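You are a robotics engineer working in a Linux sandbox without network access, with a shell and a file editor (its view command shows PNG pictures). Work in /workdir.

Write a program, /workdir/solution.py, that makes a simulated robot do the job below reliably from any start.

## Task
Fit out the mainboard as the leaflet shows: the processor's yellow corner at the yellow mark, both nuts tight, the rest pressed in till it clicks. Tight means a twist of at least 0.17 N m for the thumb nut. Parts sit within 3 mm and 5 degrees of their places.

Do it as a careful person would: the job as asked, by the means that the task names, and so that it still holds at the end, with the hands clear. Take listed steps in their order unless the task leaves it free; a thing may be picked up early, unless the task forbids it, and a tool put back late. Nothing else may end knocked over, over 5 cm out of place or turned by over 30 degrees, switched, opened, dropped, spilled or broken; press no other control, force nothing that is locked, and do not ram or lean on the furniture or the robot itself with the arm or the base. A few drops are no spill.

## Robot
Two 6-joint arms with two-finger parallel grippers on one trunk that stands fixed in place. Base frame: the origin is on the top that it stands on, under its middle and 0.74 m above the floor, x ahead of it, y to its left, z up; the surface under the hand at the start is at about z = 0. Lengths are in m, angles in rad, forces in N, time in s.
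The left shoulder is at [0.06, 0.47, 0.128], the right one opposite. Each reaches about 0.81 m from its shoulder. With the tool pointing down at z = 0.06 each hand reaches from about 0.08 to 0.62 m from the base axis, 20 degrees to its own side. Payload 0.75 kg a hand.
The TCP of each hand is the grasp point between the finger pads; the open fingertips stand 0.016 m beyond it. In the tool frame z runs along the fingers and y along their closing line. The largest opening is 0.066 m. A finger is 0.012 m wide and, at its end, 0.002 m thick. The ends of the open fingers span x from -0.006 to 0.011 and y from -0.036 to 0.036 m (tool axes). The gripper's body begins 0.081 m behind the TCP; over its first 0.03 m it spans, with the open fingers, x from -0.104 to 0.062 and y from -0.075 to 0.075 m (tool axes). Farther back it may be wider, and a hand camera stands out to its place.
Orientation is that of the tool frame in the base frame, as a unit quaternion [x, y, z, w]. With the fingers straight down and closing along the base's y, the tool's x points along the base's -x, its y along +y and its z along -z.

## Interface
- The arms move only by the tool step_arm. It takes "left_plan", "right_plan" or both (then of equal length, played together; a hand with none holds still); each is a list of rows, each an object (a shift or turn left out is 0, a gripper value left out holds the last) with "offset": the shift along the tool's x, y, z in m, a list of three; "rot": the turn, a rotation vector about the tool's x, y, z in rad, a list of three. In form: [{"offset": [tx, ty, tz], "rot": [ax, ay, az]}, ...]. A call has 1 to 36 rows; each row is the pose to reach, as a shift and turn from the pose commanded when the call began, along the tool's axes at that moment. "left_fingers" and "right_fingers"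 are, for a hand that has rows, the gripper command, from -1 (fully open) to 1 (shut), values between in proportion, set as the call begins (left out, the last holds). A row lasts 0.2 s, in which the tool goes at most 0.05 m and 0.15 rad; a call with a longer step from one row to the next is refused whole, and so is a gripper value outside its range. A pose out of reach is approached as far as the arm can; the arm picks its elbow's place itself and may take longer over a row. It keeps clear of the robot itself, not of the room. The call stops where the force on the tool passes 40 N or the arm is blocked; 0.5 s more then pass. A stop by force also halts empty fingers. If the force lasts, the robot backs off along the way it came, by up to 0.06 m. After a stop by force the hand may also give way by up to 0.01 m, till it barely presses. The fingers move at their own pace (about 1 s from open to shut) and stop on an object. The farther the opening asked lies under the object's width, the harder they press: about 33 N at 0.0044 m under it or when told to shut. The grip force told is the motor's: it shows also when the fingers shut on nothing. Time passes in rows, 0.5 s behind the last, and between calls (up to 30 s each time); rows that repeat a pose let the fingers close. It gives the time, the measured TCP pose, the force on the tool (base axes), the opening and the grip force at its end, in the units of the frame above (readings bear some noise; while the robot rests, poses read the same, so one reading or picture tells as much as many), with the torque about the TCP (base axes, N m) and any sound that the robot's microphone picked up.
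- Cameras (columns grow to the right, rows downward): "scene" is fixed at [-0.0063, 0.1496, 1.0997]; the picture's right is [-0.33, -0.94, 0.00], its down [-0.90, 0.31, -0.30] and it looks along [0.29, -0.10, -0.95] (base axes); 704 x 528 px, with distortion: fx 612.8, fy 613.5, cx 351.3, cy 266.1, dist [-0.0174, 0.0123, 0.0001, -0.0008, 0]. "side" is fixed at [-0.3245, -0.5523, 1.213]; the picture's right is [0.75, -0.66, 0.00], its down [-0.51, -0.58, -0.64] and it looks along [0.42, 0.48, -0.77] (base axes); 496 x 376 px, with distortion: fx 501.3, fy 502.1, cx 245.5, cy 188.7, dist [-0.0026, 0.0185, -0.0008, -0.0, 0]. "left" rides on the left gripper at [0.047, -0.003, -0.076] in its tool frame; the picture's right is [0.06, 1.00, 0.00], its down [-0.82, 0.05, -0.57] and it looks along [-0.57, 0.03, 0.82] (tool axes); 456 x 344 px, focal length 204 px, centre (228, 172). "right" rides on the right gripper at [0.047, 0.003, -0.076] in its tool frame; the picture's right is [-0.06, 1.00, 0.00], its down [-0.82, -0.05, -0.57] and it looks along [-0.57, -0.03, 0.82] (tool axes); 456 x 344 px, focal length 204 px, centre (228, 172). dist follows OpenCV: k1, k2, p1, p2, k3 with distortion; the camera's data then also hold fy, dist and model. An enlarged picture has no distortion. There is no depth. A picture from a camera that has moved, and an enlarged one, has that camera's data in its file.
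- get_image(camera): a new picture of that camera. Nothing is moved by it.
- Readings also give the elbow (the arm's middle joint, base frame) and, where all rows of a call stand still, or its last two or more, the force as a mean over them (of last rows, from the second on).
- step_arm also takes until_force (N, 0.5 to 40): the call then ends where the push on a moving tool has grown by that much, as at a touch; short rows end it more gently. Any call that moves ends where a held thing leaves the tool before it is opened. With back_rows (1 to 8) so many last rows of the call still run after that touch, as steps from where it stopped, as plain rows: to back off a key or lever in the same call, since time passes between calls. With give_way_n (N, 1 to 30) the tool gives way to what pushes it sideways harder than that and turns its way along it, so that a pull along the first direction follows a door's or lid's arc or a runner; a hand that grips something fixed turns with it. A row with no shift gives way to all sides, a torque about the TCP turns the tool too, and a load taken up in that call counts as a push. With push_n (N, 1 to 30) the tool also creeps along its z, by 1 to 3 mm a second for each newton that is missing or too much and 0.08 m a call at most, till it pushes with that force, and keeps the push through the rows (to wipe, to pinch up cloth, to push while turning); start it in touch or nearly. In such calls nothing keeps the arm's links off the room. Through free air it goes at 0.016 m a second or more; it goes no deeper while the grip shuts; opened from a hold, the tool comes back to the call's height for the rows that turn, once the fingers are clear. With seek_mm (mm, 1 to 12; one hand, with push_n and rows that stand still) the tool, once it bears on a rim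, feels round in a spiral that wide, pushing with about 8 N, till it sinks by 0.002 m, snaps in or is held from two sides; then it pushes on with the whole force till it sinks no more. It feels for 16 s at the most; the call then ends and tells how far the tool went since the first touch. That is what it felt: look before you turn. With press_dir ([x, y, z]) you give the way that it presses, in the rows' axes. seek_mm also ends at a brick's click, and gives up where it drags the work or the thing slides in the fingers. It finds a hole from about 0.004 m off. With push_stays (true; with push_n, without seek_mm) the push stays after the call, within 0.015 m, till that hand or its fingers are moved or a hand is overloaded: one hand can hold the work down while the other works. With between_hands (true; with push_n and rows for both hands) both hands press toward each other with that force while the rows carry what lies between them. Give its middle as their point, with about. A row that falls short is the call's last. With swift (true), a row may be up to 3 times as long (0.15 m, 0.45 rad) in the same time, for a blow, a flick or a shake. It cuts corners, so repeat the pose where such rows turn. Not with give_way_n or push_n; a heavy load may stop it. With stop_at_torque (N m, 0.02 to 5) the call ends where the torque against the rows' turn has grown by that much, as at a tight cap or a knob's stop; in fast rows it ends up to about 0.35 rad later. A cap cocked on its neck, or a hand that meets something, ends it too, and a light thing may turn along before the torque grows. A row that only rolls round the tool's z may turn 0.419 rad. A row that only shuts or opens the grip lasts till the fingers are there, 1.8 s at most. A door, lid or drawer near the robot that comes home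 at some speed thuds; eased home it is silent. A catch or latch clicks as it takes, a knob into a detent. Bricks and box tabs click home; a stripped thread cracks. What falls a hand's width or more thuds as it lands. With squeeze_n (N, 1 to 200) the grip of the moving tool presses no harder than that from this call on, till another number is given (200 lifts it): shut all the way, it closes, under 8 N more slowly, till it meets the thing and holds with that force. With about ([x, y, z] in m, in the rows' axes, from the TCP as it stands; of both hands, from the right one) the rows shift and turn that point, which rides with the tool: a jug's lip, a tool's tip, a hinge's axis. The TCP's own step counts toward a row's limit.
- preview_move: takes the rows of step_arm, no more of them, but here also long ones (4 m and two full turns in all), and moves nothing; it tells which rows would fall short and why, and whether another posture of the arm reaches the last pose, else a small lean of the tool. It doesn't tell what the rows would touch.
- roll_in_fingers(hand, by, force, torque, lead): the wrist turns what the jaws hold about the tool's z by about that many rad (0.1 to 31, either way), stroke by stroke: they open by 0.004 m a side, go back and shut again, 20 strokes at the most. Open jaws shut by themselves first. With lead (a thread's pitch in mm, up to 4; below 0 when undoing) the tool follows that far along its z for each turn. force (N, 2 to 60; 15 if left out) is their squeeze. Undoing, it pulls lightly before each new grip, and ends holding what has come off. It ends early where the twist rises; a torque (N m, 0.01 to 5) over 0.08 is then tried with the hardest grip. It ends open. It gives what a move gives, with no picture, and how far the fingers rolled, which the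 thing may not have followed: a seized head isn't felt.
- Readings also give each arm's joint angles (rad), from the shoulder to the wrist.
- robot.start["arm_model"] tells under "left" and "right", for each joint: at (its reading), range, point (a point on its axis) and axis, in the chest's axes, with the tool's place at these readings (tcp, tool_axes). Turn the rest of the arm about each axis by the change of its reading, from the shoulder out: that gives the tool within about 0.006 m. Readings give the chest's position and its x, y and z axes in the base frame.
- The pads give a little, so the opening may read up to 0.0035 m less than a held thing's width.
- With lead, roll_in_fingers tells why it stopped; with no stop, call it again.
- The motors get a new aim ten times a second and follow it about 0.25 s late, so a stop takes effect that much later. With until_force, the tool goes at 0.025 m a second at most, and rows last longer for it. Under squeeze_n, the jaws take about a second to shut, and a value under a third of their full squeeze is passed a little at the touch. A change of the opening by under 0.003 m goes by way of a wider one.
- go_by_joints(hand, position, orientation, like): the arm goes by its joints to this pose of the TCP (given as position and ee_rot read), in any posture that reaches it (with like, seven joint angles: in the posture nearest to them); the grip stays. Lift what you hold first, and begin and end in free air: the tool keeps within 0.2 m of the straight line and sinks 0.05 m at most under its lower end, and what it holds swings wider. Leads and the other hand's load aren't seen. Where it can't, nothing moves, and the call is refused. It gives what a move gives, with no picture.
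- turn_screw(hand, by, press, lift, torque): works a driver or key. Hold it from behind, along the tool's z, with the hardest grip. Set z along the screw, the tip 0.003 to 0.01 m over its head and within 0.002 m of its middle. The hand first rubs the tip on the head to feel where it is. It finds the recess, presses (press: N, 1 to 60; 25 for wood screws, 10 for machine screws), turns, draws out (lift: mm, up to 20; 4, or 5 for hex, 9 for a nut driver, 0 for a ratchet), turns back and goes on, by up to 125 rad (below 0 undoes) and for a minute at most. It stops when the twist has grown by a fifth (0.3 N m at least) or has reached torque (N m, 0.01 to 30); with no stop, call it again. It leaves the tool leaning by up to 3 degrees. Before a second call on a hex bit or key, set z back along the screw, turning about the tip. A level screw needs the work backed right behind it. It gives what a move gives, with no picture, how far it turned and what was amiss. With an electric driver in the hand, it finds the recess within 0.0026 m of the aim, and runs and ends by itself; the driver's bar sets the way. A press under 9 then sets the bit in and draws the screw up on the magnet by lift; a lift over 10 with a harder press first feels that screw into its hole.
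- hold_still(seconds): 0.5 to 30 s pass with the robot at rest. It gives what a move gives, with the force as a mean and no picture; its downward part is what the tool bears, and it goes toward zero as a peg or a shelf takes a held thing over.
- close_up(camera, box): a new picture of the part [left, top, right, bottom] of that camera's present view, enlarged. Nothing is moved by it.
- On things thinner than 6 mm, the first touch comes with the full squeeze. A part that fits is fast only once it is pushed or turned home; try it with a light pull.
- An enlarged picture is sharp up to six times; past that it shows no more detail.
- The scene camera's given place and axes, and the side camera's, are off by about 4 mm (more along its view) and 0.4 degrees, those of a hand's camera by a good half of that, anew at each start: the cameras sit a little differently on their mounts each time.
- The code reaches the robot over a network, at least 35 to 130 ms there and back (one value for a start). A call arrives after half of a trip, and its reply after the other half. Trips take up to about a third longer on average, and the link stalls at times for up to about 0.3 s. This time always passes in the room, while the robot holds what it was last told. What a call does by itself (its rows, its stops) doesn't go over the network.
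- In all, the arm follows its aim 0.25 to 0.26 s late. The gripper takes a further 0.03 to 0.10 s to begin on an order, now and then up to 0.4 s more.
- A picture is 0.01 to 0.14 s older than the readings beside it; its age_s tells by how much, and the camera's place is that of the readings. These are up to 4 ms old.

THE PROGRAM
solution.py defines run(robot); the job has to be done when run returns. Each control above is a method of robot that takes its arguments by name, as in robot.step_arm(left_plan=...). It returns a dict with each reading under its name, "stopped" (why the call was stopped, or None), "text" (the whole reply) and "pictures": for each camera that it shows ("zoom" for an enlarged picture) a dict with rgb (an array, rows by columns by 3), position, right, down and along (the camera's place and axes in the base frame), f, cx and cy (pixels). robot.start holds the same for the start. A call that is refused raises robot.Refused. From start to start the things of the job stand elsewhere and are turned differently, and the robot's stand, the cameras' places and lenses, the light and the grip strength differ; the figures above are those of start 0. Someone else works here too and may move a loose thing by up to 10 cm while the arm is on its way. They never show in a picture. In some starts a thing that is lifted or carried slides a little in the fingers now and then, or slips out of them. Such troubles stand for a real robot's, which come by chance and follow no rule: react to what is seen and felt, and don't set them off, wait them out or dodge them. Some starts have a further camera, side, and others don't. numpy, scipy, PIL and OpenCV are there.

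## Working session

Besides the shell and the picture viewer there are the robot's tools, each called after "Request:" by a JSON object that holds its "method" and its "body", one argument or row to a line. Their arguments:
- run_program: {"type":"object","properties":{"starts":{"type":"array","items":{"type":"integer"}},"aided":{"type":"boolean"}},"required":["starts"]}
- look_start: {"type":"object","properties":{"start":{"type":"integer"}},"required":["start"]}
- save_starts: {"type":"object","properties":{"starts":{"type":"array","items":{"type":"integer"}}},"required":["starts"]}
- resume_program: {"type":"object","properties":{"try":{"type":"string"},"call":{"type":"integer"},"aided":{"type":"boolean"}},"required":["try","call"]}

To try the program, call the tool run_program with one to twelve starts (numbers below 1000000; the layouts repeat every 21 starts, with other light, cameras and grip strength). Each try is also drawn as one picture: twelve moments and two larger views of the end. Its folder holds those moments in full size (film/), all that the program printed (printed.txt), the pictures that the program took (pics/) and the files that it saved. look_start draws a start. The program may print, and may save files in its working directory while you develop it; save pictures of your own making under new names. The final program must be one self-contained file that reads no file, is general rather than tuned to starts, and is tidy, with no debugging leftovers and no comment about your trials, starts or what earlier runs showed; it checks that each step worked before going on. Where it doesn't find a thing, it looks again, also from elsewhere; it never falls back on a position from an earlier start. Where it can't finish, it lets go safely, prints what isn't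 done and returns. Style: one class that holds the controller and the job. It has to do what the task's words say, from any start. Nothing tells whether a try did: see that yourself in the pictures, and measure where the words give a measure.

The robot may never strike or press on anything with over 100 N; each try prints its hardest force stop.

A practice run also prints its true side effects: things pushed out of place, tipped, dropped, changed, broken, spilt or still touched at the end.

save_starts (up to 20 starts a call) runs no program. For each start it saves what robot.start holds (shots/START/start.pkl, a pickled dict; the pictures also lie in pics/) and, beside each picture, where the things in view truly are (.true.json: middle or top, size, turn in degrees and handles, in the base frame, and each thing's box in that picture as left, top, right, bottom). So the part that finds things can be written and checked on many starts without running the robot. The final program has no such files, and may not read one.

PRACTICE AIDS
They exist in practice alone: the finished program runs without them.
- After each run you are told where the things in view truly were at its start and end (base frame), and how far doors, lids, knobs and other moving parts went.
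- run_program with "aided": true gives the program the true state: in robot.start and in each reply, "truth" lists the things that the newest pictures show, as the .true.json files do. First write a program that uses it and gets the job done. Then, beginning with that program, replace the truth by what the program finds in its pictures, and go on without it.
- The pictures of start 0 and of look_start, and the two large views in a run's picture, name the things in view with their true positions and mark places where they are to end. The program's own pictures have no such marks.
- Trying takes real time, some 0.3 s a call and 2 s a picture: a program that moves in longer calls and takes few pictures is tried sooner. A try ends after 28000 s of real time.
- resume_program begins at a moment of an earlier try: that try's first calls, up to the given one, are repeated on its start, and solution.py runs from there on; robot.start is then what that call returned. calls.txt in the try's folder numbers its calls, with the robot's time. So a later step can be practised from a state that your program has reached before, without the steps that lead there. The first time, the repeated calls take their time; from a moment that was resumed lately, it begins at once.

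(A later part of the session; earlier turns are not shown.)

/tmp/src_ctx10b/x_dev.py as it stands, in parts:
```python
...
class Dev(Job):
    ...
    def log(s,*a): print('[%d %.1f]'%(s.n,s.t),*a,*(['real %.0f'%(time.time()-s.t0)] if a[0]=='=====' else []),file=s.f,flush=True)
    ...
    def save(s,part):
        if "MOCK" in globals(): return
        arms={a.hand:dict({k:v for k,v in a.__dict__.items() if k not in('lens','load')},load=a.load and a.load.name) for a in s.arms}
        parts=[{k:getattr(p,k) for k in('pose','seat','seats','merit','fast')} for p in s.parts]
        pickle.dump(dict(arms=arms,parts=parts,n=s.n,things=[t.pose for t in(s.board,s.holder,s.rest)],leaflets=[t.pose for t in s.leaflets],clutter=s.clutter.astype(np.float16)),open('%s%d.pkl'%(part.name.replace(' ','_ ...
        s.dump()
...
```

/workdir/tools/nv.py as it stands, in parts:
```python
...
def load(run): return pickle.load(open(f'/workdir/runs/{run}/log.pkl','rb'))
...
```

```bash
cd /workdir && awk '/DROPPED first nut/,/===== second nut/' runs/039_start7/log.txt | grep -vE "board score|spot" | tr -s ' ' | cut -c1-150 | head -40; cat > /tmp/tr2.py <<'EOF'
import pickle,sys,numpy as np
L=pickle.load(open(f'/workdir/runs/{sys.argv[1]}/log.pkl','rb')); lo,hi=int(sys.argv[3]),int(sys.argv[4]); seen=[]; tol=float(sys.argv[5]) if len(sys.argv)>5 else 2.5
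for n,t in L['truth'][sys.argv[2]]:
    v=np.r_[np.array(t['centre'])*1e3,t['tilt']/3]
    if all(abs(v-u).max()>tol for u in seen[-4:]):
        seen.append(v)
        if lo<=n<=hi: print(n,*np.round(v[:3]).astype(int),'y%d t%d'%(t['yaw'],t['tilt']),end=' | ')
print()
EOF
python3 /tmp/tr2.py 039_start7 "thumb nut" 130 1440 | cut -c1-1500; python3 /tmp/tr2.py 039_start7 "mainboard test rig" 0 1440
```

```text
[134 232.8] DROPPED first nut [402.93 232.01 130.28]
[135 234.0] reply step_arm None | heard: thud
[136 235.8] TROUBLE the arm was stopped on its way
[136 235.8] ===== first nut 1 real 420
[138 239.6] fit 34 inspect first nut score 0.00 count 50
[138 239.6] merits [ 0. -0.02] [ 0.77 -0.58 0. 0. 0. 0.01]
[140 242.6] fit 35 inspect first nut score 0.00 count 54
[140 242.6] merits [ 0. -0.02] [-0.15 -0.52 0. 0. -0. 0.02]
[152 247.6] identify False first nut 0.17 (array([305., 356., 8.]), array([-0., -0., 1.]))
[154 260.5] fit 36 inspect first nut score 0.22 count 51
[154 260.5] merits [0.17 0.07] [ 1.56 0.74 0.01 0. -0. 0.71]
[156 263.3] fit 37 inspect first nut score 0.34 count 54
[156 263.3] merits [0.22 0.24] [-0.78 1.7 -1.03 1.29 5.49 -0.01]
[156 263.3] TROUBLE neither hand can take it
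[156 263.3] ===== first nut 2 real 477
[158 269.9] fit 38 inspect first nut score 0.15 count 71
[158 269.9] merits [0.11 0.06] [ 1.53 1.49 -0.27 0.18 0.33 0.34]
[160 273.0] fit 39 inspect first nut score 0.26 count 58
[160 273.0] merits [0.23 0.17] [ 0.93 -0.17 0.62 0.82 -1.52 -0.42]
[160 273.0] TAKE left first nut tip [ 0. 0. 10.5] z [ 0. 0. -1.] cost 14.9 open 40 clear 3.4 low 8.4
[162 277.2] fit 40 first nut score 0.26 count 112
[164 279.1] fit 41 first nut score 0.28 count 113
[167 282.5] at grasp [-0.17 -0.27 0.52 -0.07 -0.05 -0.09] [ 2. -0.1 2.5]
[168 284.5] gripped 0.0232 21.0 width 0.024
[172 291.0] fit 42 held first nut score 0.23 count 85
[172 291.0] firm 0.23 loose 0.22 wild 0.23 [-0.02 -1.09 -0.52 0.01 0.02 0.05]
[172 291.0] TROUBLE it is not seen between the fingers
[178 303.8] ===== first nut 3 real 544
[180 308.2] fit 43 inspect first nut score 0.31 count 52
[180 308.2] merits [0.28 0.24] [-1.46 -1.31 -0.04 0. -0. 0.25]
[180 308.2] TAKE left first nut tip [ 0. 0. 10.5] z [ 0. 0. -1.] cost 0.5 open 40 clear 8.0 low 10.2
[182 313.8] fit 44 first nut score 0.14 count 134
[182 313.8] TROUBLE it is not where it was seen
[182 313.8] ===== first nut 4 real 559
[194 321.1] identify False first nut 0.12 (array([151., 118., 8.]), array([0., 0., 1.]))
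[194 321.1] identify False first nut 0.12 (array([151., 118., 8.]), array([0., 0., 1.]))
[194 321.1] identify True first nut 0.23 (array([147., 118., 12.]), array([-0. , -1. , 0.1]))
[196 339.6] fit 45 inspect first nut score 0.58 count 54
[196 339.6] merits [0.43 0.28 0.46 0.37 0.53 0.36] [ 13.51 3.08 -0.14 12.15 3.45 -179.39]
[196 339.6] TAKE left first nut tip [ 0. 0. 10.5] z [ 0. 0.74 -0.67] cost 5.0 open 40 clear 8.0 low 7.4
133 381 351 57 y-133 t0 | 134 398 240 130 y-112 t0 | 135 380 226 31 y-35 t90 | 209 293 427 57 y111 t0 | 210 311 191 93 y112 t0 | 213 307 194 61 y112 t0 | 215 309 191 64 y112 t0 | 216 380 226 31 y-35 t90 | 220 309 191 58 y112 t0 | 221 309 191 52 y112 t0 | 222 309 192 47 y112 t0 | 254 309 192 44 y-56 t0 | 255 380 226 31 y-35 t90 | 945 379 228 78 y-33 t90 | 946 126 282 42 y29 t178 | 947 124 287 13 y28 t178 | 947 309 192 42 y84 t0 | 960 125 286 8 y36 t179 | 961 124 286 57 y36 t179 | 962 401 191 91 y68 t177 | 965 394 192 69 y68 t179 | 965 309 192 42 y84 t0 | 972 394 192 62 y68 t178 | 973 394 192 56 y68 t178 | 974 394 192 51 y68 t178 | 975 395 191 46 y68 t178 | 975 309 192 42 y84 t0 | 977 395 192 43 y68 t178 | 1008 387 205 42 y66 t180 | 1008 300 201 42 y86 t0 | 1015 386 211 42 y80 t180 | 1015 300 205 42 y88 t0 | 1036 383 217 42 y92 t180 | 1036 298 209 42 y89 t0 | 1056 382 220 42 y113 t180 | 1077 297 212 42 y90 t0 | 
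1 330 170 26 y-90 t0 | 1008 322 180 26 y-88 t0 | 1015 322 185 26 y-86 t0 | 1036 320 189 26 y-85 t0 | 1056 320 192 26 y-84 t0 | 
```

```bash
cd /workdir && awk '/===== first nut 3/,/===== first nut 4/' runs/039_start7/log.txt | grep -E "spun|stroke|SEATED|lower|TROU|TAKE|gripped|merits|touch" | tr -s ' ' | cut -c1-110 | sed -n 1,70p
```

```text
[180 308.2] merits [0.28 0.24] [-1.46 -1.31 -0.04 0. -0. 0.25]
[180 308.2] TAKE left first nut tip [ 0. 0. 10.5] z [ 0. 0. -1.] cost 0.5 open 40 clear 8.0 low 10.2
[182 313.8] TROUBLE it is not where it was seen
[898 1475.8] merits [0.43 0.38 0.48 0.37 0.41 0.36] [ 13.27 2.62 -0.78 -44.61 173.02 1.32]
[898 1475.8] TAKE left first nut tip [ 0. 0. 10.5] z [ 0. -0.87 -0.5 ] cost 4.3 open 40 clear 5.0 low 7.2
[907 1494.5] gripped 0.029 20.8 width 0.024
[915 1514.6] merits [0.13 0.09] [ 2.78 1.68 0.01 -0. 0. 0.19]
[917 1517.8] merits [0.19 0.14] [ 3.66 1.91 0.01 0. 0. -0.19]
[932 1547.0] merits [0.14 0.19 0.15 0.12 0.16 0.09] [ 3.45 0.87 -3.04 -1.07 0.07 -6.41]
[934 1550.1] merits [0.22 0.16 0.25 0.2 0.25 0.22] [ -4.79 -16.72 0.32 159. -77.24 4.38]
[934 1550.1] TAKE left first nut tip [ 0. 0. 10.5] z [ 0.33 -0.58 -0.74] cost 5.1 open 29 clear 2.5 low 24.3
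[944 1569.1] gripped 0.023 20.6 width 0.024
[952 1584.9] merits [0.74 0.76] [-1.62 1.3 -3.75 3.29 2.06 0. ]
[952 1584.9] TAKE left first nut tip [ 0. 0. 10.5] z [ 0.18 -0.1 -0.98] cost 1.3 open 40 clear 8.0 low 6.9
[960 1595.1] gripped 0.0215 20.8 width 0.024
[972 1609.1] touch [ 0.75 0.21 16.1 0.17 0.06 -0.08] [-0.4 -0.8 1.9]
[980 1620.0] lower [ 0.05 0.28 -4.23 0.32 0.14 0.01] [ 2.1 -1.2 10.4]
[987 1627.0] SEATED first nut 0.56 [ 0.75 -0.26 -1.35 -1.13 -1.06 -0.13]
[994 1640.7] spun 5.5 [ 3.41 -1.96 16.89] [ 8.6 -6.1 2.8]
[1001 1653.0] spun 5.5 [ 1.2 -12.98 16.55] [ 5. -6.8 2.4]
[1008 1665.8] spun 5.5 [-31.52 -38.02 14.71] [ -8.5 -15.5 8.8]
[1015 1680.2] spun 5.5 [-26.37 -32.73 12.06] [ -7.8 -15.1 7.6]
[1027 1696.7] stroke [0. 0. 0. 0.] 0.07 15
[1036 1711.0] spun 5.5 [-21.61 -28.41 7.93] [ -8.3 -13.7 5.2]
[1048 1727.0] stroke [0. 0. 0. 0.] 0.06 15
[1056 1740.1] spun 5.5 [-21.73 -26.53 5.3 ] [ -6.9 -12.7 6.8]
[1068 1758.5] stroke [0. 0. 0. 0.] 0.08 15
[1077 1772.4] spun 5.5 [-22.57 -27.59 1.64] [ -7.9 -13. 7.4]
[1077 1772.4] TROUBLE it does not get tight
[1338 2104.0] merits [ 0.06 -0.01 0.03 -0.03 0.05 0.01] [-0.25 3.33 -0.42 0.25 0.74 -1.36]
[1340 2107.1] merits [0.2 0.05 0.09 0.08 0.08 0.01] [2.37 5.41 0.02 0.04 1.07 0.64]
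[1340 2107.1] TROUBLE it is nowhere to be seen
```

```bash
cd /workdir && awk '/DROPPED beeper/,/===== fan/' runs/039_start16/log.txt | grep -vE "board score|spot|fit " | tr -s ' ' | cut -c1-130 | head -40;  python3 /tmp/tr2.py 039_start16 "beeper" 430 1600 | cut -c1-900; awk '/===== first memory module 0/,/===== second memory module 4/' runs/039_start16/log.txt | grep -E "merits|TAKE|TROU|identify|=====|SEAT" | tr -s ' ' | cut -c1-140 | head -44;  python3 /tmp/tr2.py 039_start16 "memory module" 615 1400 6 | cut -c1-900
```

```text
[438 666.0] DROPPED beeper [299.17 266.66 90.46]
[440 669.1] TROUBLE the arm was stopped on its way
[440 669.1] ===== beeper 1 real 1288
[442 672.6] merits [ 0. -0.07] [-0.13 0.06 -0. -0. -0. -0. ]
[444 675.3] merits [ 0. -0.07] [-0.73 -0.39 -0. 0. -0. -0. ]
[456 681.2] identify False beeper 0.10 (array([312., 291., 7.]), array([-0., 0., 1.]))
[456 681.2] identify False beeper 0.10 (array([312., 291., 7.]), array([-0., 0., 1.]))
[456 681.2] identify True beeper 0.61 (array([306., 290., 7.]), array([ 0. , -1. , -0.1]))
[458 699.2] merits [0.35 0.31 0.33 0.3 0.35 0.28] [-1.48 -0.2 0.37 -0.06 -0.08 -1.78]
[458 699.2] TAKE left beeper tip [0. 0. 6.] z [ 0. 0.99 -0.1 ] cost 3.9 open 30 clear 6.3 low 6.2
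[460 713.4] TROUBLE it is not where it was seen
[460 713.4] ===== beeper 2 real 1365
[472 720.1] identify False beeper 0.10 (array([312., 291., 7.]), array([-0., 0., 1.]))
[472 720.1] identify False beeper 0.10 (array([312., 291., 7.]), array([-0., 0., 1.]))
[472 720.1] identify True beeper 0.60 (array([306., 289., 7.]), array([ 0. , -1. , -0.1]))
[474 738.5] merits [0.56 0.49 0.55 0.5 0.57 0.55] [ -0.52 -14.19 -0.49 1.68 -5.31 179.73]
[474 738.5] TAKE left beeper tip [0. 0. 6.] z [ 0. 1. -0.] cost 4.2 open 30 clear 5.4 low 6.3
[476 747.0] TROUBLE it is not where it was seen
[476 747.0] ===== beeper 3 real 1429
[488 753.5] identify False beeper 0.10 (array([312., 291., 7.]), array([-0., 0., 1.]))
[488 753.5] identify False beeper 0.10 (array([312., 291., 7.]), array([-0., 0., 1.]))
[488 753.5] identify True beeper 0.61 (array([306., 290., 7.]), array([-0. , -1. , -0.1]))
[490 769.7] merits [0.43 0.36 0.37 0.32 0.38 0.25] [-2.36 -0.77 -0.37 -0.83 -0.05 -0.02]
[490 769.7] TAKE left beeper tip [0. 0. 6.] z [ 0. 0.99 -0.1 ] cost 4.0 open 30 clear 5.0 low 5.6
[496 785.4] at grasp [-0.55 -0.42 0.46 0.07 -0.21 -0.26] [ 4.1 -3.1 -1.3]
[497 787.2] gripped 0.0126 32.9 width 0.0136
[505 802.9] merits [0.27 0.2 0.44 0.35 0.45 0.39] [ 14.58 2.01 -0.33 2.79 0.55 -178.04]
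[505 802.9] TAKE left beeper tip [0. 0. 6.] z [ 0. 0.99 -0.1 ] cost 3.6 open 30 clear 8.0 low 8.0
[507 810.2] TROUBLE it is not where it was seen
[507 810.2] ===== beeper 4 real 1535
[519 815.0] identify False beeper 0.28 (array([376., 423., 7.]), array([0., 0., 1.]))
[521 827.7] merits [0.51 0.43] [-3.38 -2.04 -0.02 -0.01 0. 0.19]
[521 827.7] TAKE left beeper tip [0. 0. 4.] z [ 0. 0. -1.] cost 0.7 open 30 clear 8.0 low 4.0
[526 836.1] at grasp [-0.62 -0.56 -0.05 0.1 -0.29 0.12] [ 0.3 -0.2 1.8]
[527 837.7] gripped 0.0127 33.0 width 0.0136
[531 843.5] firm 0.26 loose 0.35 wild 0.29 [-1.91 0.87 3.57 -0.34 -1.1 -0.03]
[537 848.0] firm 0.23 loose 0.25 wild 0.23 [-0.06 -0.07 0.14 -0.23 0. -0.03]
[537 848.0] TROUBLE it is not seen between the fingers
[543 860.5] ===== fan 0 real 1624
437 363 505 58 y-98 t0 | 438 301 257 90 y-149 t0 | 439 306 280 7 y147 t180 | 498 304 281 56 y147 t180 | 499 373 412 34 y-124 t179 | 500 374 410 8 y-124 t179 | 528 372 413 54 y-121 t180 | 529 246 199 61 y-99 t180 | 532 248 204 41 y-99 t179 | 538 246 206 100 y-99 t178 | 539 414 392 41 y-33 t179 | 540 410 389 12 y-33 t179 | 542 408 387 7 y-34 t180 | 1162 405 388 56 y-34 t180 | 1163 245 200 59 y168 t179 | 1166 248 201 42 y170 t178 | 1172 248 203 99 y169 t178 | 1173 412 331 37 y-34 t178 | 1174 412 329 7 y-34 t178 | 1186 410 331 56 y-36 t179 | 1187 246 201 64 y168 t179 | 1190 248 202 43 y169 t178 | 1191 248 202 40 y169 t178 | 1194 248 202 99 y169 t178 | 1195 414 333 40 y-34 t179 | 1196 410 332 11 y-34 t178 | 1198 408 333 7 y-36 t180 | 1210 407 335 57 y-35 t180 | 1211 247 200 132 y137 t179 | 1212 247 200 63 y136 t180 | 1215 247 201 101 y137 t180 | 1216 149 -8 32 y-127 t180 | 1217 153 -9 6 y-126
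[611 956.4] ===== first memory module 0 real 1778
[613 962.1] merits [0.29 0.35 0.13 0.13] [-1.66 -2.23 -0.12 -4.71 0.41 -0.04]
[613 962.1] TAKE left first memory module tip [ 0. 0. 20.] z [ 0.41 0. -0.91] cost 2.7 open 23 clear 8.0 low 26.9
[623 983.0] TROUBLE the arm was stopped on its way
[623 983.0] ===== first memory module 1 real 1812
[625 988.3] merits [ 0.02 0. 0.01 -0.01] [-1.05 -0.41 0.38 -0.12 -1.08 1.61]
[627 991.6] merits [ 0.01 -0. 0.01 -0.01] [ 2.65 -0.19 1.67 -3.27 1.57 1.63]
[640 1002.0] identify False first memory module 0.39 (array([378., -35., 28.]), array([0., 0., 1.]))
[642 1018.9] merits [0.24 0.24 0.17 0.13] [-2.02 1.5 -0.19 0.01 -0. -0.06]
[642 1018.9] TAKE left first memory module tip [ 0. 0. 20.] z [ 0.21 0. -0.98] cost 2.4 open 23 clear 8.0 low 28.8
[683 1074.5] SEATED first memory module 0.62 [ 0.08 0.17 2.64 0.54 -0.69 -0.11]
[696 1095.1] SEATED first memory module 0.57 [-0.28 0.21 -0.37 0.25 -0.16 -0.08]
[696 1095.1] ===== second memory module 0 real 2011
[708 1101.4] identify False second memory module 0.00 False
[708 1101.4] identify False second memory module 0.00 False
[708 1101.4] identify True second memory module 0.23 (array([271., -35., 30.]), array([-0. , 0.3, 1. ]))
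[710 1132.8] merits [0.22 0.17 0.16 0.11] [-1.02 1.25 -2.72 0.07 -0.7 -0.01]
[712 1136.2] merits [0.24 0.14 0.19 0.17] [ 0.55 0.85 -2.02 0.96 -2.93 -0.56]
[712 1136.2] TROUBLE neither hand can take it
[712 1136.2] ===== second memory module 1 real 2091
[714 1142.0] merits [0.27 0.2 0.22 0.17] [-1.3 0.39 -0.2 0.66 2.97 0.49]
[714 1142.0] TROUBLE neither hand can take it
[716 1148.0] ===== second memory module 2 real 2107
[718 1151.4] merits [0.3 0.25 0.24 0.19] [ 0.76 -0.8 0.93 0.02 0.38 0.64]
[718 1151.4] TAKE left second memory module tip [ 0. 0. 20.] z [-0.1 0. -0.99] cost 18.7 open 15 clear -3.8 low 27.5
[722 1159.6] TROUBLE it is not where it was seen
[724 1163.2] ===== second memory module 3 real 2130
[736 1171.2] identify False second memory module 0.00 False
[736 1171.2] identify False second memory module 0.00 False
[736 1171.2] identify True second memory module 0.10 (array([266., -34., 33.]), array([0., 0., 1.]))
[748 1198.0] identify False second memory module 0.10 (array([266., -34., 33.]), array([0., 0., 1.]))
[748 1198.0] identify False second memory module 0.10 (array([266., -34., 33.]), array([0., 0., 1.]))
[748 1198.0] identify True second memory module 0.10 (array([266., -34., 33.]), array([0., 0., 1.]))
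[759 1227.7] identify False second memory module 0.10 (array([266., -34., 33.]), array([0., 0., 1.]))
[759 1227.7] identify False second memory module 0.10 (array([266., -34., 33.]), array([0., 0., 1.]))
[759 1227.7] identify True second memory module 0.10 (array([266., -34., 33.]), array([0., 0., 1.]))
[770 1250.1] identify False second memory module 0.10 (array([266., -34., 33.]), array([0., 0., 1.]))
[770 1250.1] identify False second memory module 0.10 (array([266., -34., 33.]), array([0., 0., 1.]))
[770 1250.1] identify True second memory module 0.10 (array([266., -34., 33.]), array([0., 0., 1.]))
[781 1274.2] identify False second memory module 0.10 (array([266., -34., 33.]), array([0., 0., 1.]))
[781 1274.2] identify False second memory module 0.10 (array([266., -34., 33.]), array([0., 0., 1.]))
[781 1274.2] identify True second memory module 0.10 (array([266., -34., 33.]), array([0., 0., 1.]))
[792 1297.7] identify False second memory module 0.10 (array([266., -34., 33.]), array([0., 0., 1.]))
[792 1297.7] identify False second memory module 0.10 (array([266., -34., 33.]), array([0., 0., 1.]))
622 373 -84 74 y-96 t5 | 623 272 -43 34 y176 t164 | 652 375 -42 77 y-96 t0 | 653 222 154 76 y173 t1 | 656 216 157 50 y173 t0 | 675 217 157 43 y173 t1 | 675 272 -43 34 y176 t164 | 1351 267 -41 80 y176 t179 | 1352 236 28 144 y175 t179 | 1353 203 10 4 y-32 t90 | 1354 218 157 39 y173 t0 | 1386 201 10 50 y-111 t90 | 1387 256 36 140 y96 t54 | 1388 272 4 136 y89 t45 | 
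```

```bash
cd /workdir && grep -E "fit .* inspect (beeper|second mem)" runs/039_start16/log.txt | sed -n '4,9p;12,30p' | cut -c1-70 | awk '{printf "%s | ",$0}' | tr -s ' ' | cut -c1-1500; echo; grep -E "fit .* inspect first nut" runs/039_start7/log.txt | head -22 | cut -c1-70 | awk '{printf "%s | ",$0}' | tr -s ' '; sed -n 1,58p src/c_vision.py; sed -n 1,45p src/a_geometry.py
```

```text
[458 699.2] fit 53 inspect beeper score 0.36 count 44 | [474 738.5] fit 55 inspect beeper score 0.58 count 33 | [490 769.7] fit 57 inspect beeper score 0.44 count 30 | [505 802.9] fit 60 inspect beeper score 0.46 count 28 | [521 827.7] fit 62 inspect beeper score 0.53 count 61 | [710 1132.8] fit 103 inspect second memory module score 0.31 count 183 | [718 1151.4] fit 106 inspect second memory module score 0.38 count 206 | [805 1339.1] fit 109 inspect second memory module score 0.31 count 185 | [807 1342.6] fit 110 inspect second memory module score 0.11 count 197 | [888 1522.5] fit 111 inspect second memory module score 0.28 count 170 | [890 1525.7] fit 112 inspect second memory module score 0.30 count 166 | [1155 1902.6] fit 181 inspect beeper score 0.55 count 53 | [1179 1949.9] fit 187 inspect beeper score 0.59 count 54 | [1201 1994.6] fit 193 inspect beeper score 0.37 count 51 | [1222 2035.4] fit 197 inspect beeper score 0.57 count 53 | [1243 2077.0] fit 201 inspect beeper score 0.59 count 54 | [1342 2292.9] fit 205 inspect second memory module score 0.35 count 17 | [1356 2318.3] fit 208 inspect second memory module score 0.07 count 16 | [1358 2321.8] fit 209 inspect second memory module score 0.05 count 18 | [1373 2348.0] fit 210 inspect second memory module score 0.75 count 24 | [1455 2475.3] fit 235 inspect beeper score 0.54 count 52 | [1477 2517.9] fit 239 inspect beeper score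 0.55 count 52 | [1499 2562.0] fit 243 inspect beeper score 0.50 count 50 | [1518 2604.3] fit 

[124 214.6] fit 30 inspect first nut score 0.22 count 49 | [126 217.7] fit 31 inspect first nut score 0.96 count 56 | [138 239.6] fit 34 inspect first nut score 0.00 count 50 | [140 242.6] fit 35 inspect first nut score 0.00 count 54 | [154 260.5] fit 36 inspect first nut score 0.22 count 51 | [156 263.3] fit 37 inspect first nut score 0.34 count 54 | [158 269.9] fit 38 inspect first nut score 0.15 count 71 | [160 273.0] fit 39 inspect first nut score 0.26 count 58 | [180 308.2] fit 43 inspect first nut score 0.31 count 52 | [196 339.6] fit 45 inspect first nut score 0.58 count 54 | [851 1358.6] fit 184 inspect first nut score 0.40 count 32 | [860 1393.9] fit 185 inspect first nut score 0.24 count 35 | [862 1397.7] fit 186 inspect first nut score 0.40 count 45 | [878 1437.4] fit 188 inspect first nut score 0.23 count 45 | [880 1440.2] fit 189 inspect first nut score 0.59 count 49 | [898 1475.8] fit 191 inspect first nut score 0.55 count 58 | [915 1514.6] fit 194 inspect first nut score 0.21 count 57 | [917 1517.8] fit 195 inspect first nut score 0.24 count 60 | [932 1547.0] fit 196 inspect first nut score 0.27 count 45 | [934 1550.1] fit 197 inspect first nut score 0.30 count 49 | [952 1584.9] fit 200 inspect first nut score 0.86 count 52 | [1099 1803.0] fit 223 inspect first nut score 0.03 count 55 | 

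# ---------------------------------------------------------------- pictures

def tone(rgb):
    """Chroma and log brightness of white-balanced colours."""
    lifted = rgb + 7.0
    total = lifted.sum(-1)
    return lifted / total[..., None] - 1 / 3, np.log(total / 3)


CHROMA, BRIGHTNESS = tone(np.array([c for c, _ in COLOURS.values()], float))
STRAY = np.array([s for _, s in COLOURS.values()])


def chroma_misfit(chroma, colour):
    """Squared, scaled distance of a chroma from that of a colour, which may be paler or deeper."""
    wanted = CHROMA[colour]
    size = np.sum(wanted * wanted, -1)
    depth = np.clip(np.sum(chroma * wanted, -1) / (size + 1e-9), 0.55, 1.5)
    return np.sum((chroma - depth[..., None] * wanted) ** 2, -1) / (0.035 ** 2 + 0.03 * size)


def tint_of(rgb):
    """The colour cast of a picture, from its bright, nearly grey pixels."""
    pixels = rgb.reshape(-1, 3)[::7] + 1.0
    total = pixels.sum(1)
    grey = (total > np.percentile(total, 60)) & (pixels.max(1) < 250)
    grey &= abs(pixels / total[:, None] - 1 / 3).max(1) < 0.07
    tint = np.median(pixels[grey], 0) if grey.any() else np.ones(3)
    return tint / tint.mean()


class View:
    """A picture with its camera. The camera's z looks ahead, its x to the right and its y down.

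    `blinds` are the parts of the robot that stand in the picture, as (shape, pose) pairs.
    """

    def __init__(self, picture, tint=(1, 1, 1), blinds=()):
        self.blinds = list(blinds)
        self.rgb = picture["rgb"].astype(np.float32) / np.float32(tint)
        self.size = np.array(self.rgb.shape[1::-1])
        self.f, self.centre = picture["f"], np.array([picture["cx"], picture["cy"]])
        axes = np.array([picture["right"], picture["down"], picture["along"]]).T
        self.pose = pose(picture["position"], Rotation.from_matrix(axes).as_matrix())

    def project(self, points):
        local = apply(inv(self.pose), points)
        return self.centre + self.f * local[..., :2] / np.maximum(local[..., 2:], 1e-4)

    def rays(self, pixels):
        flat = (np.asarray(pixels) - self.centre) / self.f
        return np.concatenate([flat, np.ones_like(flat[..., :1])], -1) @ self.pose[:3, :3].T

    def on_level(self, pixels, z):
        rays = self.rays(pixels)
        return self.pose[:3, 3] + rays * (z - self.pose[2, 3]) / np.minimum(rays[..., 2:], -1e-6)
import collections
import contextlib
import functools
import itertools

import cv2
import numpy as np
from scipy.spatial.transform import Rotation

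MM = 1e-3
DEG = np.pi / 180
X, Y, UP = np.eye(3)


# ---------------------------------------------------------------- rigid poses

def turn(vector):
    return Rotation.from_rotvec(vector).as_matrix()


def swing(start, end):
    """The shortest turn from one direction to another."""
    axis = np.cross(start, end) + (1e-9, 0, 0)
    return turn(axis / norm(axis) * np.arctan2(norm(axis), start @ end))


def pose(position=(0, 0, 0), rotation=np.eye(3)):
    T = np.zeros(np.broadcast_shapes(np.shape(position)[:-1], np.shape(rotation)[:-2]) + (4, 4))
    T[..., :3, 3], T[..., :3, :3], T[..., 3, 3] = position, rotation, 1
    return T


def flat_pose(x, y, z=0.0, yaw=0.0):
    return pose((x, y, z), turn(UP * yaw))


def yawed(T, turns):
    """The pose turned about the vertical in steps of 15 degrees, for a thing that looks the same in so many turns."""
    return [flat_pose(0, 0, 0, k * np.pi / 12) @ T for k in range(24 // turns)]


def inv(T):
    back = np.swapaxes(T[..., :3, :3], -1, -2)
    return pose(-(back @ T[..., :3, 3:])[..., 0], back)
```

```bash
cd /workdir && C=5 W=300 RAW=1 python3 tools/nv.py 039_start16 55 57 60 62 103 && cp /tmp/a.png /tmp/a1.png && C=5 W=300 RAW=1 python3 tools/nv.py 039_start7 30 31 37 45 191 186 189 197 200 43 && python3 -c "
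from PIL import Image
a,b=Image.open('/tmp/a1.png'),Image.open('/tmp/a.png'); c=Image.new('RGB',(a.width,a.height+b.height)); c.paste(a,(0,0)); c.paste(b,(0,a.height)); c.save('/tmp/a.png')"; sed -n '/^COLOURS/,/^$/p' src/a_geometry.py
```

```text
COLOURS = {
    "table": ((200, 200, 200), 0.3), "white": ((190, 190, 190), 0.5), "metal": ((125, 125, 125), 0.65),
    "black": ((44, 44, 45), 0.5), "foam": ((62, 62, 68), 0.45), "blue": ((44, 70, 111), 0.35),
    "gold": ((135, 107, 39), 0.55), "yellow": ((205, 168, 38), 0.55), "orange": ((190, 96, 36), 0.6),
    "red": ((85, 15, 12), 0.65), "green": ((28, 110, 46), 0.55), "moss": ((42, 88, 56), 0.5),
    "purple": ((85, 44, 128), 0.55), "copper": ((125, 84, 52), 0.5), "pins": ((96, 80, 44), 0.5),
    "bore": ((48, 30, 8), 0.7), "navy": ((14, 17, 25), 0.55), "mirror": ((27, 46, 76), 0.5),
    "blades": ((100, 52, 22), 0.7), "hole": ((90, 90, 90), 0.7), "fins": ((110, 110, 110), 0.7),
    "groove": ((68, 47, 13), 0.7), "hidden": ((0, 0, 0), 9.0),
}
COLOUR_ID = {name: i for i, name in enumerate(COLOURS)}
TABLE, FINS, HIDDEN = (COLOUR_ID[name] for name in ("table", "fins", "hidden"))
```

View /tmp/a.png

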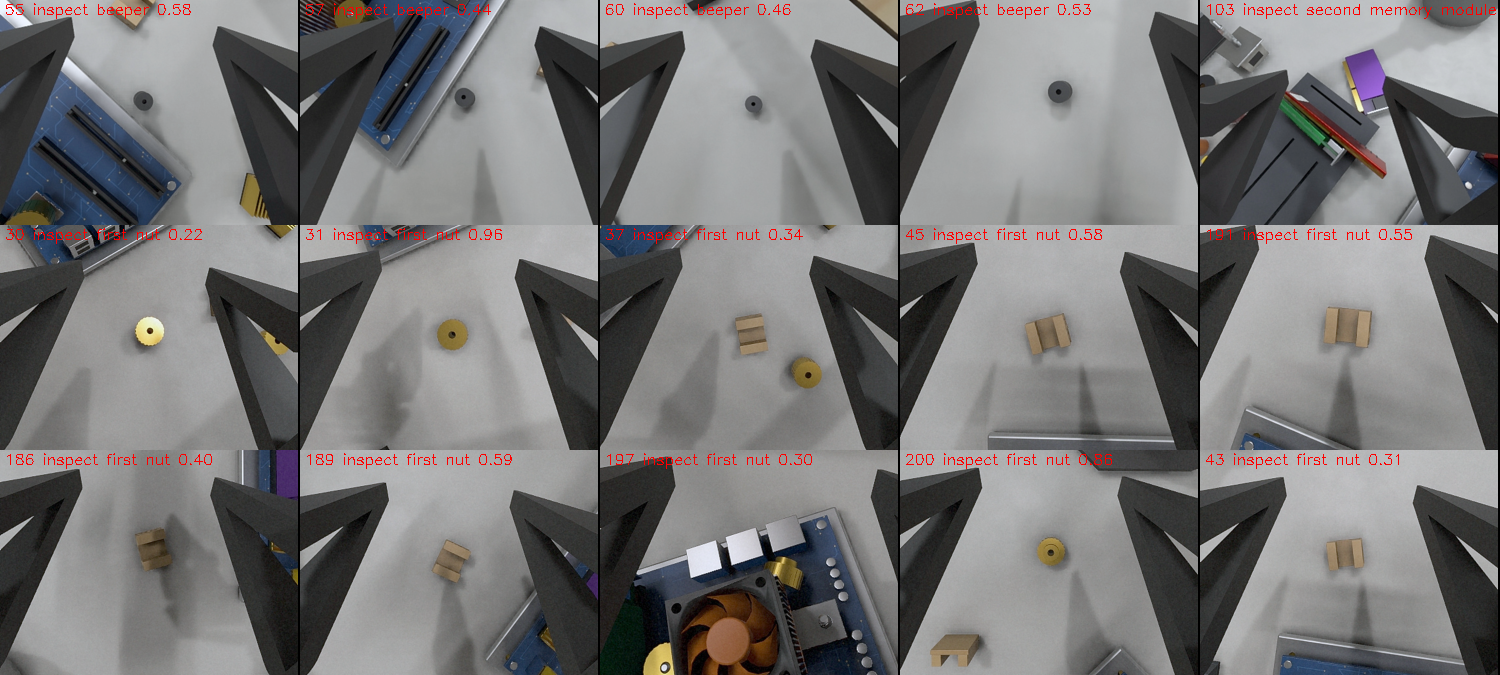

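```bash
cd /workdir && cat > tools/clicks.py <<'EOF'
import sys,re
for r in sys.argv[1:]:
    cur=None; out={}
    for l in open(f'/workdir/runs/{r}/log.txt'):
        if '=====' in l: cur=re.sub(r' \d+( real \d+)?$','',l.split('===== ')[1].strip())
        if 'REVIEW' in l: cur='review'
        if 'heard' in l:
            for w in ('snap','pop','crack','click'):
                if w in l.split('heard')[1]: out.setdefault(cur,[]).append(w)
    print(r,{k[:8]:''.join(w[0] for w in v) for k,v in out.items()})
EOF
python3 tools/clicks.py 039_start{15,19,7,16} 038_start{0,10,8,9}; for r in 15 19 7 16; do awk '/===== heat sink 0/,/===== boot/' runs/039_start$r/log.txt | grep -E "TAKE|touch|bear|snap|thumbs|SEAT|TROU" | tr -s ' ' | cut -c1-100 | head -14; echo; done
```

```text
039_start15 {'beeper': 's', 'fan': 's', 'second m': 's', 'sound ca': 's', 'network ': 's', 'heat sin': 's', 'boot sti': 's'}
039_start19 {'beeper': 's', 'fan': 's', 'first me': 's', 'second m': 's', 'sound ca': 's', 'network ': 's', 'heat sin': 's', 'boot sti': 's'}
039_start7 {'beeper': 's', 'fan': 's', 'first me': 's', 'second m': 's', 'network ': 's', 'sound ca': 's', 'heat sin': 's', 'boot sti': 's'}
039_start16 {'fan': 's', 'first me': 's', 'network ': 's', 'sound ca': 's', 'heat sin': 's', 'boot sti': 's', 'second m': 's'}
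038_start0 {'beeper': 's', 'fan': 's', 'first me': 's', 'second m': 's', 'network ': 's', 'sound ca': 's', 'heat sin': 's', 'boot sti': 's'}
038_start10 {'beeper': 's', 'fan': 's', 'first me': 's', 'second m': 's', 'network ': 's', 'sound ca': 's', 'heat sin': 's', 'boot sti': 's'}
038_start8 {'beeper': 's', 'fan': 's', 'first me': 's', 'second m': 's', 'sound ca': 's', 'network ': 's', 'heat sin': 's', 'boot sti': 's'}
038_start9 {'beeper': 's', 'fan': 's', 'first me': 's', 'second m': 's', 'sound ca': 's', 'heat sin': 's', 'boot sti': 's'}
[806 1389.5] TAKE left heat sink tip [ 9. 0. 11.5] z [ 0. 0. -1.] cost 0.8 open 44 clear 8.0 low 11.
[826 1417.8] touch [-0.09 -0.15 1.24 0.33 0.24 -0.18] [ 0.8 -0.5 3.2]
[827 1420.0] reply step_arm None | heard: snap
[827 1420.0] bear 5 [-0.13 -0.04 -0.01 0.1 0.12 -0.18] [-1.8 1.5 1.5]
[834 1427.7] SEATED heat sink 0.61 [ 0.31 0.01 0.65 0.03 -0.08 -0.02]

[795 1241.1] TAKE left heat sink tip [ 0. -7. 11.5] z [ 0. 0.67 -0.74] cost 3.5 open 44 clear 8.0 lo
[812 1272.7] touch [-0.25 0.43 1.25 0.21 0.04 -0.18] [-1.4 1. 5.3]
[813 1274.9] reply step_arm None | heard: snap
[813 1274.9] bear 5 [ 0.35 0.04 0.24 -0.15 0.13 -0.13] [-3.6 3.2 10.5]
[820 1281.7] SEATED heat sink 0.81 [ 0.04 0.74 0.09 2.26 0.07 -0.21]

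[729 1174.0] TAKE left heat sink tip [ 0. -7. 11.5] z [ 0. 0.67 -0.74] cost 3.3 open 44 clear 4.1 lo
[751 1205.4] touch [ 0.07 -0.55 1.08 -0. -0.35 -0.28] [ 0.9 -0.2 4.3]
[752 1207.6] reply step_arm None | heard: snap
[752 1207.6] bear 5 [ 0.04 0.01 0.08 -0.02 0.08 -0.12] [1.7 1.5 7.4]
[759 1214.4] SEATED heat sink 0.81 [ 0.13 0.66 0.17 2.03 -0.28 -0.43]

[1036 1734.7] TAKE left heat sink tip [-9. 0. 11.5] z [ 0. 0. -1.] cost 0.8 open 44 clear 8.0 low 11
[1057 1771.2] touch [-0.95 0.19 1.69 0.04 0.36 -0.07] [0.2 0.5 7.4]
[1059 1773.7] reply step_arm None | heard: snap
[1059 1773.7] touch [-0.19 0.31 0.07 -0.06 0. -0.08] [-1.1 2.9 6.8]
[1065 1779.5] SEATED heat sink 0.20 [-0.2 0.01 0.5 0.07 -0.24 -0.2 ]
[1065 1779.5] TROUBLE it does not sit in its place
[1072 1789.2] SEATED heat sink 0.72 [-0.12 -0.32 0.81 -1.33 0.46 -0.1 ]
[1081 1806.7] thumbs 5.5 [ 0.3 -0.44 -0.21 -0.1 -0.17 0.17] [-0.33 1.31 8.73]
[1082 1808.9] thumbs 11.0 [ 0.22 -0.53 -0.3 0.01 -0.18 -0.06] [-1.5 4.12 15.15]
[1083 1811.0] thumbs 16.5 [ 0.2 -0.53 -0.41 -0.1 -0.17 -0.06] [-0.69 1.17 23.46]
[1084 1813.2] thumbs 22.0 [ 0.2 -0.53 -0.51 -0.1 -0.17 -0.06] [-1.04 1.93 27.89]
[1085 1815.3] thumbs 22.0 [ 0.2 -0.53 -0.51 -0.1 -0.17 -0.06] [-1.42 2.05 29.21]
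[1090 1820.8] SEATED heat sink 0.66 [ 0.28 -0.01 0.71 0.03 -0.12 -0.22]
[1098 1830.4] thumbs 5.5 [ 0.35 -0.65 -0.39 -0.09 -0.06 -0.07] [-0.25 -0.91 8.76]
```

```bash
cd /workdir && for r in 7 16; do awk '/===== sound card 0/,/===== heat/' runs/039_start$r/log.txt | grep -E "TAKE left|touch|bear|snap|thumbs|SEAT|TROU|RETRY|firm" | tr -s ' ' | sed 's/^\[\([0-9]*\) [0-9.]*\]/\1/' | cut -c1-90 | head -42; echo; done; python3 - <<'EOF'
import pickle
for r in (7,16):
    L=pickle.load(open(f'/workdir/runs/039_start{r}/log.pkl','rb')); last=None
    for n,t in L['truth']['sound card']:
        v=(t['tilt'],round(t['foot_top_z'][0]*1e3))
        if v!=last and t['tilt']<10: print(n,v,end=' ')
        last=v
    print()
EOF
```

```text
577 TAKE left sound card tip [-16. -5. 25.] z [ 0. -1. 0.] cost 2.9 open 62 clear 5.7 low 
610 firm 0.76 loose 0.78 wild 0.78 [ 0.6 0.71 0.21 -0.26 0. -0.45]
610 TAKE left sound card tip [ 0. 0. 27.] z [ 0. 0. -1.] cost 1.7 open 24 clear 6.0 low 13
625 firm 0.63 loose 0.63 wild 0.63 [ 3.26 1.39 -3.34 -1.04 3.22 -0.06]
631 firm 0.57 loose 0.57 wild 0.57 [ 0.02 0.13 -0.2 -0.12 0.03 -0.1 ]
633 touch [ 2.04 1.6 7.46 0.17 -0.45 -0.06] [-0.2 0.4 11.9]
636 touch [ 0.1 0.58 7.36 0.32 -0.12 -0.06] [ 1.1 2.5 10.5]
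637 bear 5 [ 0.12 0.63 7.28 -0.02 0.03 0.17] [-2.4 2.3 4.7]
638 bear 11 [-0.1 0.63 7.18 -0.02 0.19 -0.08] [ 1. -1.9 14.7]
639 bear 17 [-0.03 0.61 7.17 0.07 -0.05 -0.07] [ 1.9 -1.5 18.2]
640 RETRY
644 firm 0.57 loose 0.58 wild 0.58 [-0.47 0.19 0.84 -0.29 -0.19 -0.14]
650 firm 0.64 loose 0.62 wild 0.63 [-0.04 -0.06 -0.27 0.1 -0.03 -0.17]
652 touch [ 1.42 0.9 6.53 0.33 -0.22 -0.07] [ 1.7 -0.2 9.2]
655 touch [ 0.27 0.89 6.44 0.17 -0.38 0.09] [ 0.4 -1.6 10.1]
656 bear 5 [ 0.35 1.21 6.48 -0.33 0.24 -0.11] [-2.4 6.7 10.8]
657 bear 11 [ 0.5 0.92 6.54 0.09 -0.15 -0.08] [ 2.8 -2.1 7.8]
658 bear 17 [ 0.45 1.13 6.26 -0.17 0.09 0.06] [-2. 4.8 19.1]
659 RETRY
663 firm 0.66 loose 0.67 wild 0.67 [ 0.26 0.65 -0.21 -0.83 0.07 0.21]
668 firm 0.61 loose 0.61 wild 0.60 [ 0.02 -0.01 -0.17 0.01 0.03 -0.14]
670 touch [ 1.25 1.35 6.9 0.33 -0.13 0.05] [ 1.6 0.8 10. ]
673 touch [ 1.42 1.54 6.89 0.43 -0.37 -0.19] [ 2. -0.1 5.3]
676 touch [ 2.34 -0.82 8.22 0.09 -0.37 0.12] [-2.5 2.3 11.8]
679 touch [-0.81 -0.62 8.43 -0.07 -0.39 -0.05] [-1.6 1.6 13.8]
680 bear 5.0 [ 0.15 -0.46 8.43 -0.08 -0.06 0.11] [-1.3 3.7 7.3]
681 bear 11.0 [ 0.19 -0.3 8.33 -0. 0.02 -0.06] [ 0.5 1.8 16. ]
682 bear 17.0 [ 0.18 -0.4 8.23 -0. 0.02 0.03] [-0.4 1.6 21.2]
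683 RETRY
687 firm 0.62 loose 0.65 wild 0.66 [-2.49 -1.9 3.75 2.32 -1.65 0.06]
693 firm 0.66 loose 0.72 wild 0.72 [ 1.16 0.05 -0.99 0.02 1.27 -0.06]
696 touch [ 0.99 0.15 5.41 0.29 -0.4 0.17] [-1.4 0.5 7.6]
699 touch [-0.16 -0.16 6.12 0.04 -0.16 0.16] [-1. -0.6 5. ]
700 bear 5.0 [-0.84 -0.23 5.13 -0.04 0.08 -0. ] [-1.9 2.3 3.2]
701 bear 11.0 [-0.67 -0.34 4.42 0.05 -0.16 0.01] [0.8 0.3 9.7]
702 bear 17.0 [-0.19 -0.32 2.72 -0.04 0.25 0.01] [-0.9 0.7 15.4]
709 SEATED sound card 0.54 [ 0.86 -0.03 1.02 0.05 -0.85 -0. ]
717 thumbs 8.5 [ 2.94 -0.05 3.09 0.03 -0.16 0.28] [-2.24 3.26 7.24]
718 thumbs 17.0 [ 5.67 0.03 2.59 -0.21 -0.17 0.29] [-0.66 2.13 17.35]
719 thumbs 25.5 [ 6.48 0.14 1.98 -0.2 -0.4 0.29] [ 2.38 -0.75 24.69]
720 reply step_arm None | heard: snap
720 thumbs 34.0 [ 4.57 -0.27 -0.09 0.01 0.18 0.41] [ 1.38 -0.65 31.36]

941 firm 0.70 loose 0.70 wild 0.70 [ 0.12 0.68 0.36 -0.14 -0.03 0.12]
941 TAKE left sound card tip [-12. 0. 27.] z [ 0. 0. -1.] cost 1.8 open 20 clear 5.7 low 1
958 firm 0.68 loose 0.70 wild 0.68 [ 0.5 -0.49 -0.72 0.1 -0.11 0.03]
963 firm 0.47 loose 0.60 wild 0.59 [ 0.31 -0.01 -0.09 0.06 0.36 -0.03]
965 touch [-1.62 1.02 7.74 -0.02 0.23 0.02] [-0.5 0.6 10. ]
968 touch [-0.93 0.56 7.63 0.1 0.23 -0.1 ] [-1.5 0.9 11.4]
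971 touch [ 0.72 0.34 7.49 0.21 0.35 -0.1 ] [-1.8 0.8 8.9]
972 bear 5.0 [ 0.56 0.33 7.67 -0.01 0.12 -0.1 ] [-3.5 4.1 6.7]
973 bear 11.0 [ 2.1 0.69 6.08 0.01 -0.23 -0.1 ] [-4.9 2.1 15.7]
974 bear 17.0 [ 2.22 0.72 5.95 -0.02 0.24 -0.11] [ 2.7 -1.8 16.4]
975 bear 23.0 [ 2.51 0.61 5.85 0.01 -0.12 -0.22] [-2.7 1.6 24.8]
976 RETRY
980 firm 0.38 loose 0.45 wild 0.44 [-4.13 0. 2.34 -0.02 -3.76 -0.38]
984 firm 0.49 loose 0.52 wild 0.55 [0.36 0.04 0.12 0.12 0.01 0.42]
986 touch [-2.23 1.35 5.94 0.14 0.1 -0.01] [0. 0.3 5. ]
989 touch [-0.8 0.41 5.48 0.13 0.33 -0.02] [-0.5 0.4 4. ]
990 bear 5.0 [-0.6 0.71 5.43 -0.07 -0.14 -0.13] [-3.3 1.9 6.4]
991 bear 11.0 [-0.58 0.84 5.23 0.02 0.21 -0.02] [ 1.7 -2.2 12.7]
992 bear 17.0 [-0.15 0.69 4.63 0.02 0.21 -0.02] [-4.5 2.9 18.7]
993 bear 23.0 [ 0.48 0.91 4.1 -0.07 -0.03 -0.25] [-3.7 3.7 23.3]
994 RETRY
998 firm 0.52 loose 0.51 wild 0.51 [-0.91 -0.3 -0.37 0.13 -0.99 -0.35]
1004 firm 0.36 loose 0.42 wild 0.41 [-0.61 -0.23 0.64 0.25 -0.77 0.14]
1007 touch [-1.94 1.02 6.19 0.23 0.13 0.18] [-0.1 1.2 5.4]
1010 touch [-0.18 0.6 6.34 0.23 0.36 0.06] [0.7 1.7 4.8]
1011 bear 5.0 [ 0.92 0.54 5.31 -0.21 -0.12 0.05] [-2.8 2.6 3.6]
1012 bear 11.0 [1.06 0.67 4.86 0.01 0.01 0.17] [ 2.7 -3.3 8.4]
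1013 bear 17.0 [0.83 0.92 3.96 0.02 0.01 0.05] [ 1.5 -1.6 17.9]
1014 bear 23.0 [ 0.14 0.84 2.54 -0.1 0.11 -0.07] [ 0.2 0.2 21.8]
1021 SEATED sound card 0.33 [-1.1 0.2 2.28 -0.33 0.13 -0.07]
1027 thumbs 8.5 [-0.78 -3.42 3.97 -0.37 -0.28 0.09] [-1.14 1.89 13.36]
1028 thumbs 17.0 [-1.78 -3.3 1.64 0.07 0.26 0.09] [-0.21 -1.23 20.38]
1029 reply step_arm None | heard: snap
1029 thumbs 25.5 [-1.81 -1.51 -0.26 0.05 0.11 0.08] [ 2.62 -3.3 28.09]
1034 SEATED sound card 0.67 [ 0.25 -0.2 -0.37 -1.74 -0.22 -0.3 ]

623 (1, 57) 626 (3, 25) 628 (4, 27) 629 (4, 26) 633 (3, 23) 634 (3, 25) 635 (3, 27) 636 (3, 23) 641 (3, 37) 642 (3, 51) 645 (3, 30) 646 (3, 27) 648 (3, 28) 652 (3, 23) 653 (3, 27) 655 (3, 23) 660 (3, 37) 661 (3, 52) 664 (4, 28) 665 (4, 26) 666 (4, 27) 670 (4, 23) 671 (4, 24) 672 (4, 27) 673 (4, 23) 674 (4, 26) 675 (4, 27) 676 (2, 27) 677 (2, 29) 678 (2, 30) 679 (3, 27) 682 (2, 27) 684 (2, 37) 685 (2, 55) 688 (2, 34) 689 (2, 33) 691 (2, 32) 694 (0, 33) 695 (0, 30) 696 (0, 26) 697 (0, 30) 698 (0, 29) 699 (0, 27) 700 (0, 26) 701 (0, 25) 702 (1, 23) 716 (3, 23) 717 (3, 24) 718 (6, 23) 719 (7, 22) 720 (5, 21) 721 (4, 21) 722 (2, 21) 734 (3, 21) 735 (4, 20) 738 (2, 21) 753 (1, 21) 819 (0, 21) 
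956 (1, 56) 959 (1, 30) 960 (1, 29) 965 (1, 25) 966 (1, 26) 967 (1, 28) 968 (1, 25) 969 (1, 27) 970 (1, 29) 971 (1, 25) 973 (4, 22) 974 (4, 21) 976 (4, 22) 977 (3, 36) 978 (4, 51) 981 (1, 31) 982 (0, 31) 985 (0, 32) 986 (0, 26) 987 (0, 30) 988 (0, 32) 989 (1, 26) 990 (0, 26) 991 (1, 25) 993 (1, 24) 995 (1, 40) 996 (1, 55) 999 (1, 31) 1001 (1, 32) 1005 (1, 31) 1006 (1, 32) 1007 (1, 27) 1008 (1, 28) 1009 (1, 31) 1010 (0, 27) 1011 (1, 26) 1013 (1, 25) 1014 (2, 23) 1026 (4, 22) 1027 (5, 22) 1028 (5, 23) 1029 (3, 21) 1031 (1, 21) 1084 (0, 21) 
```

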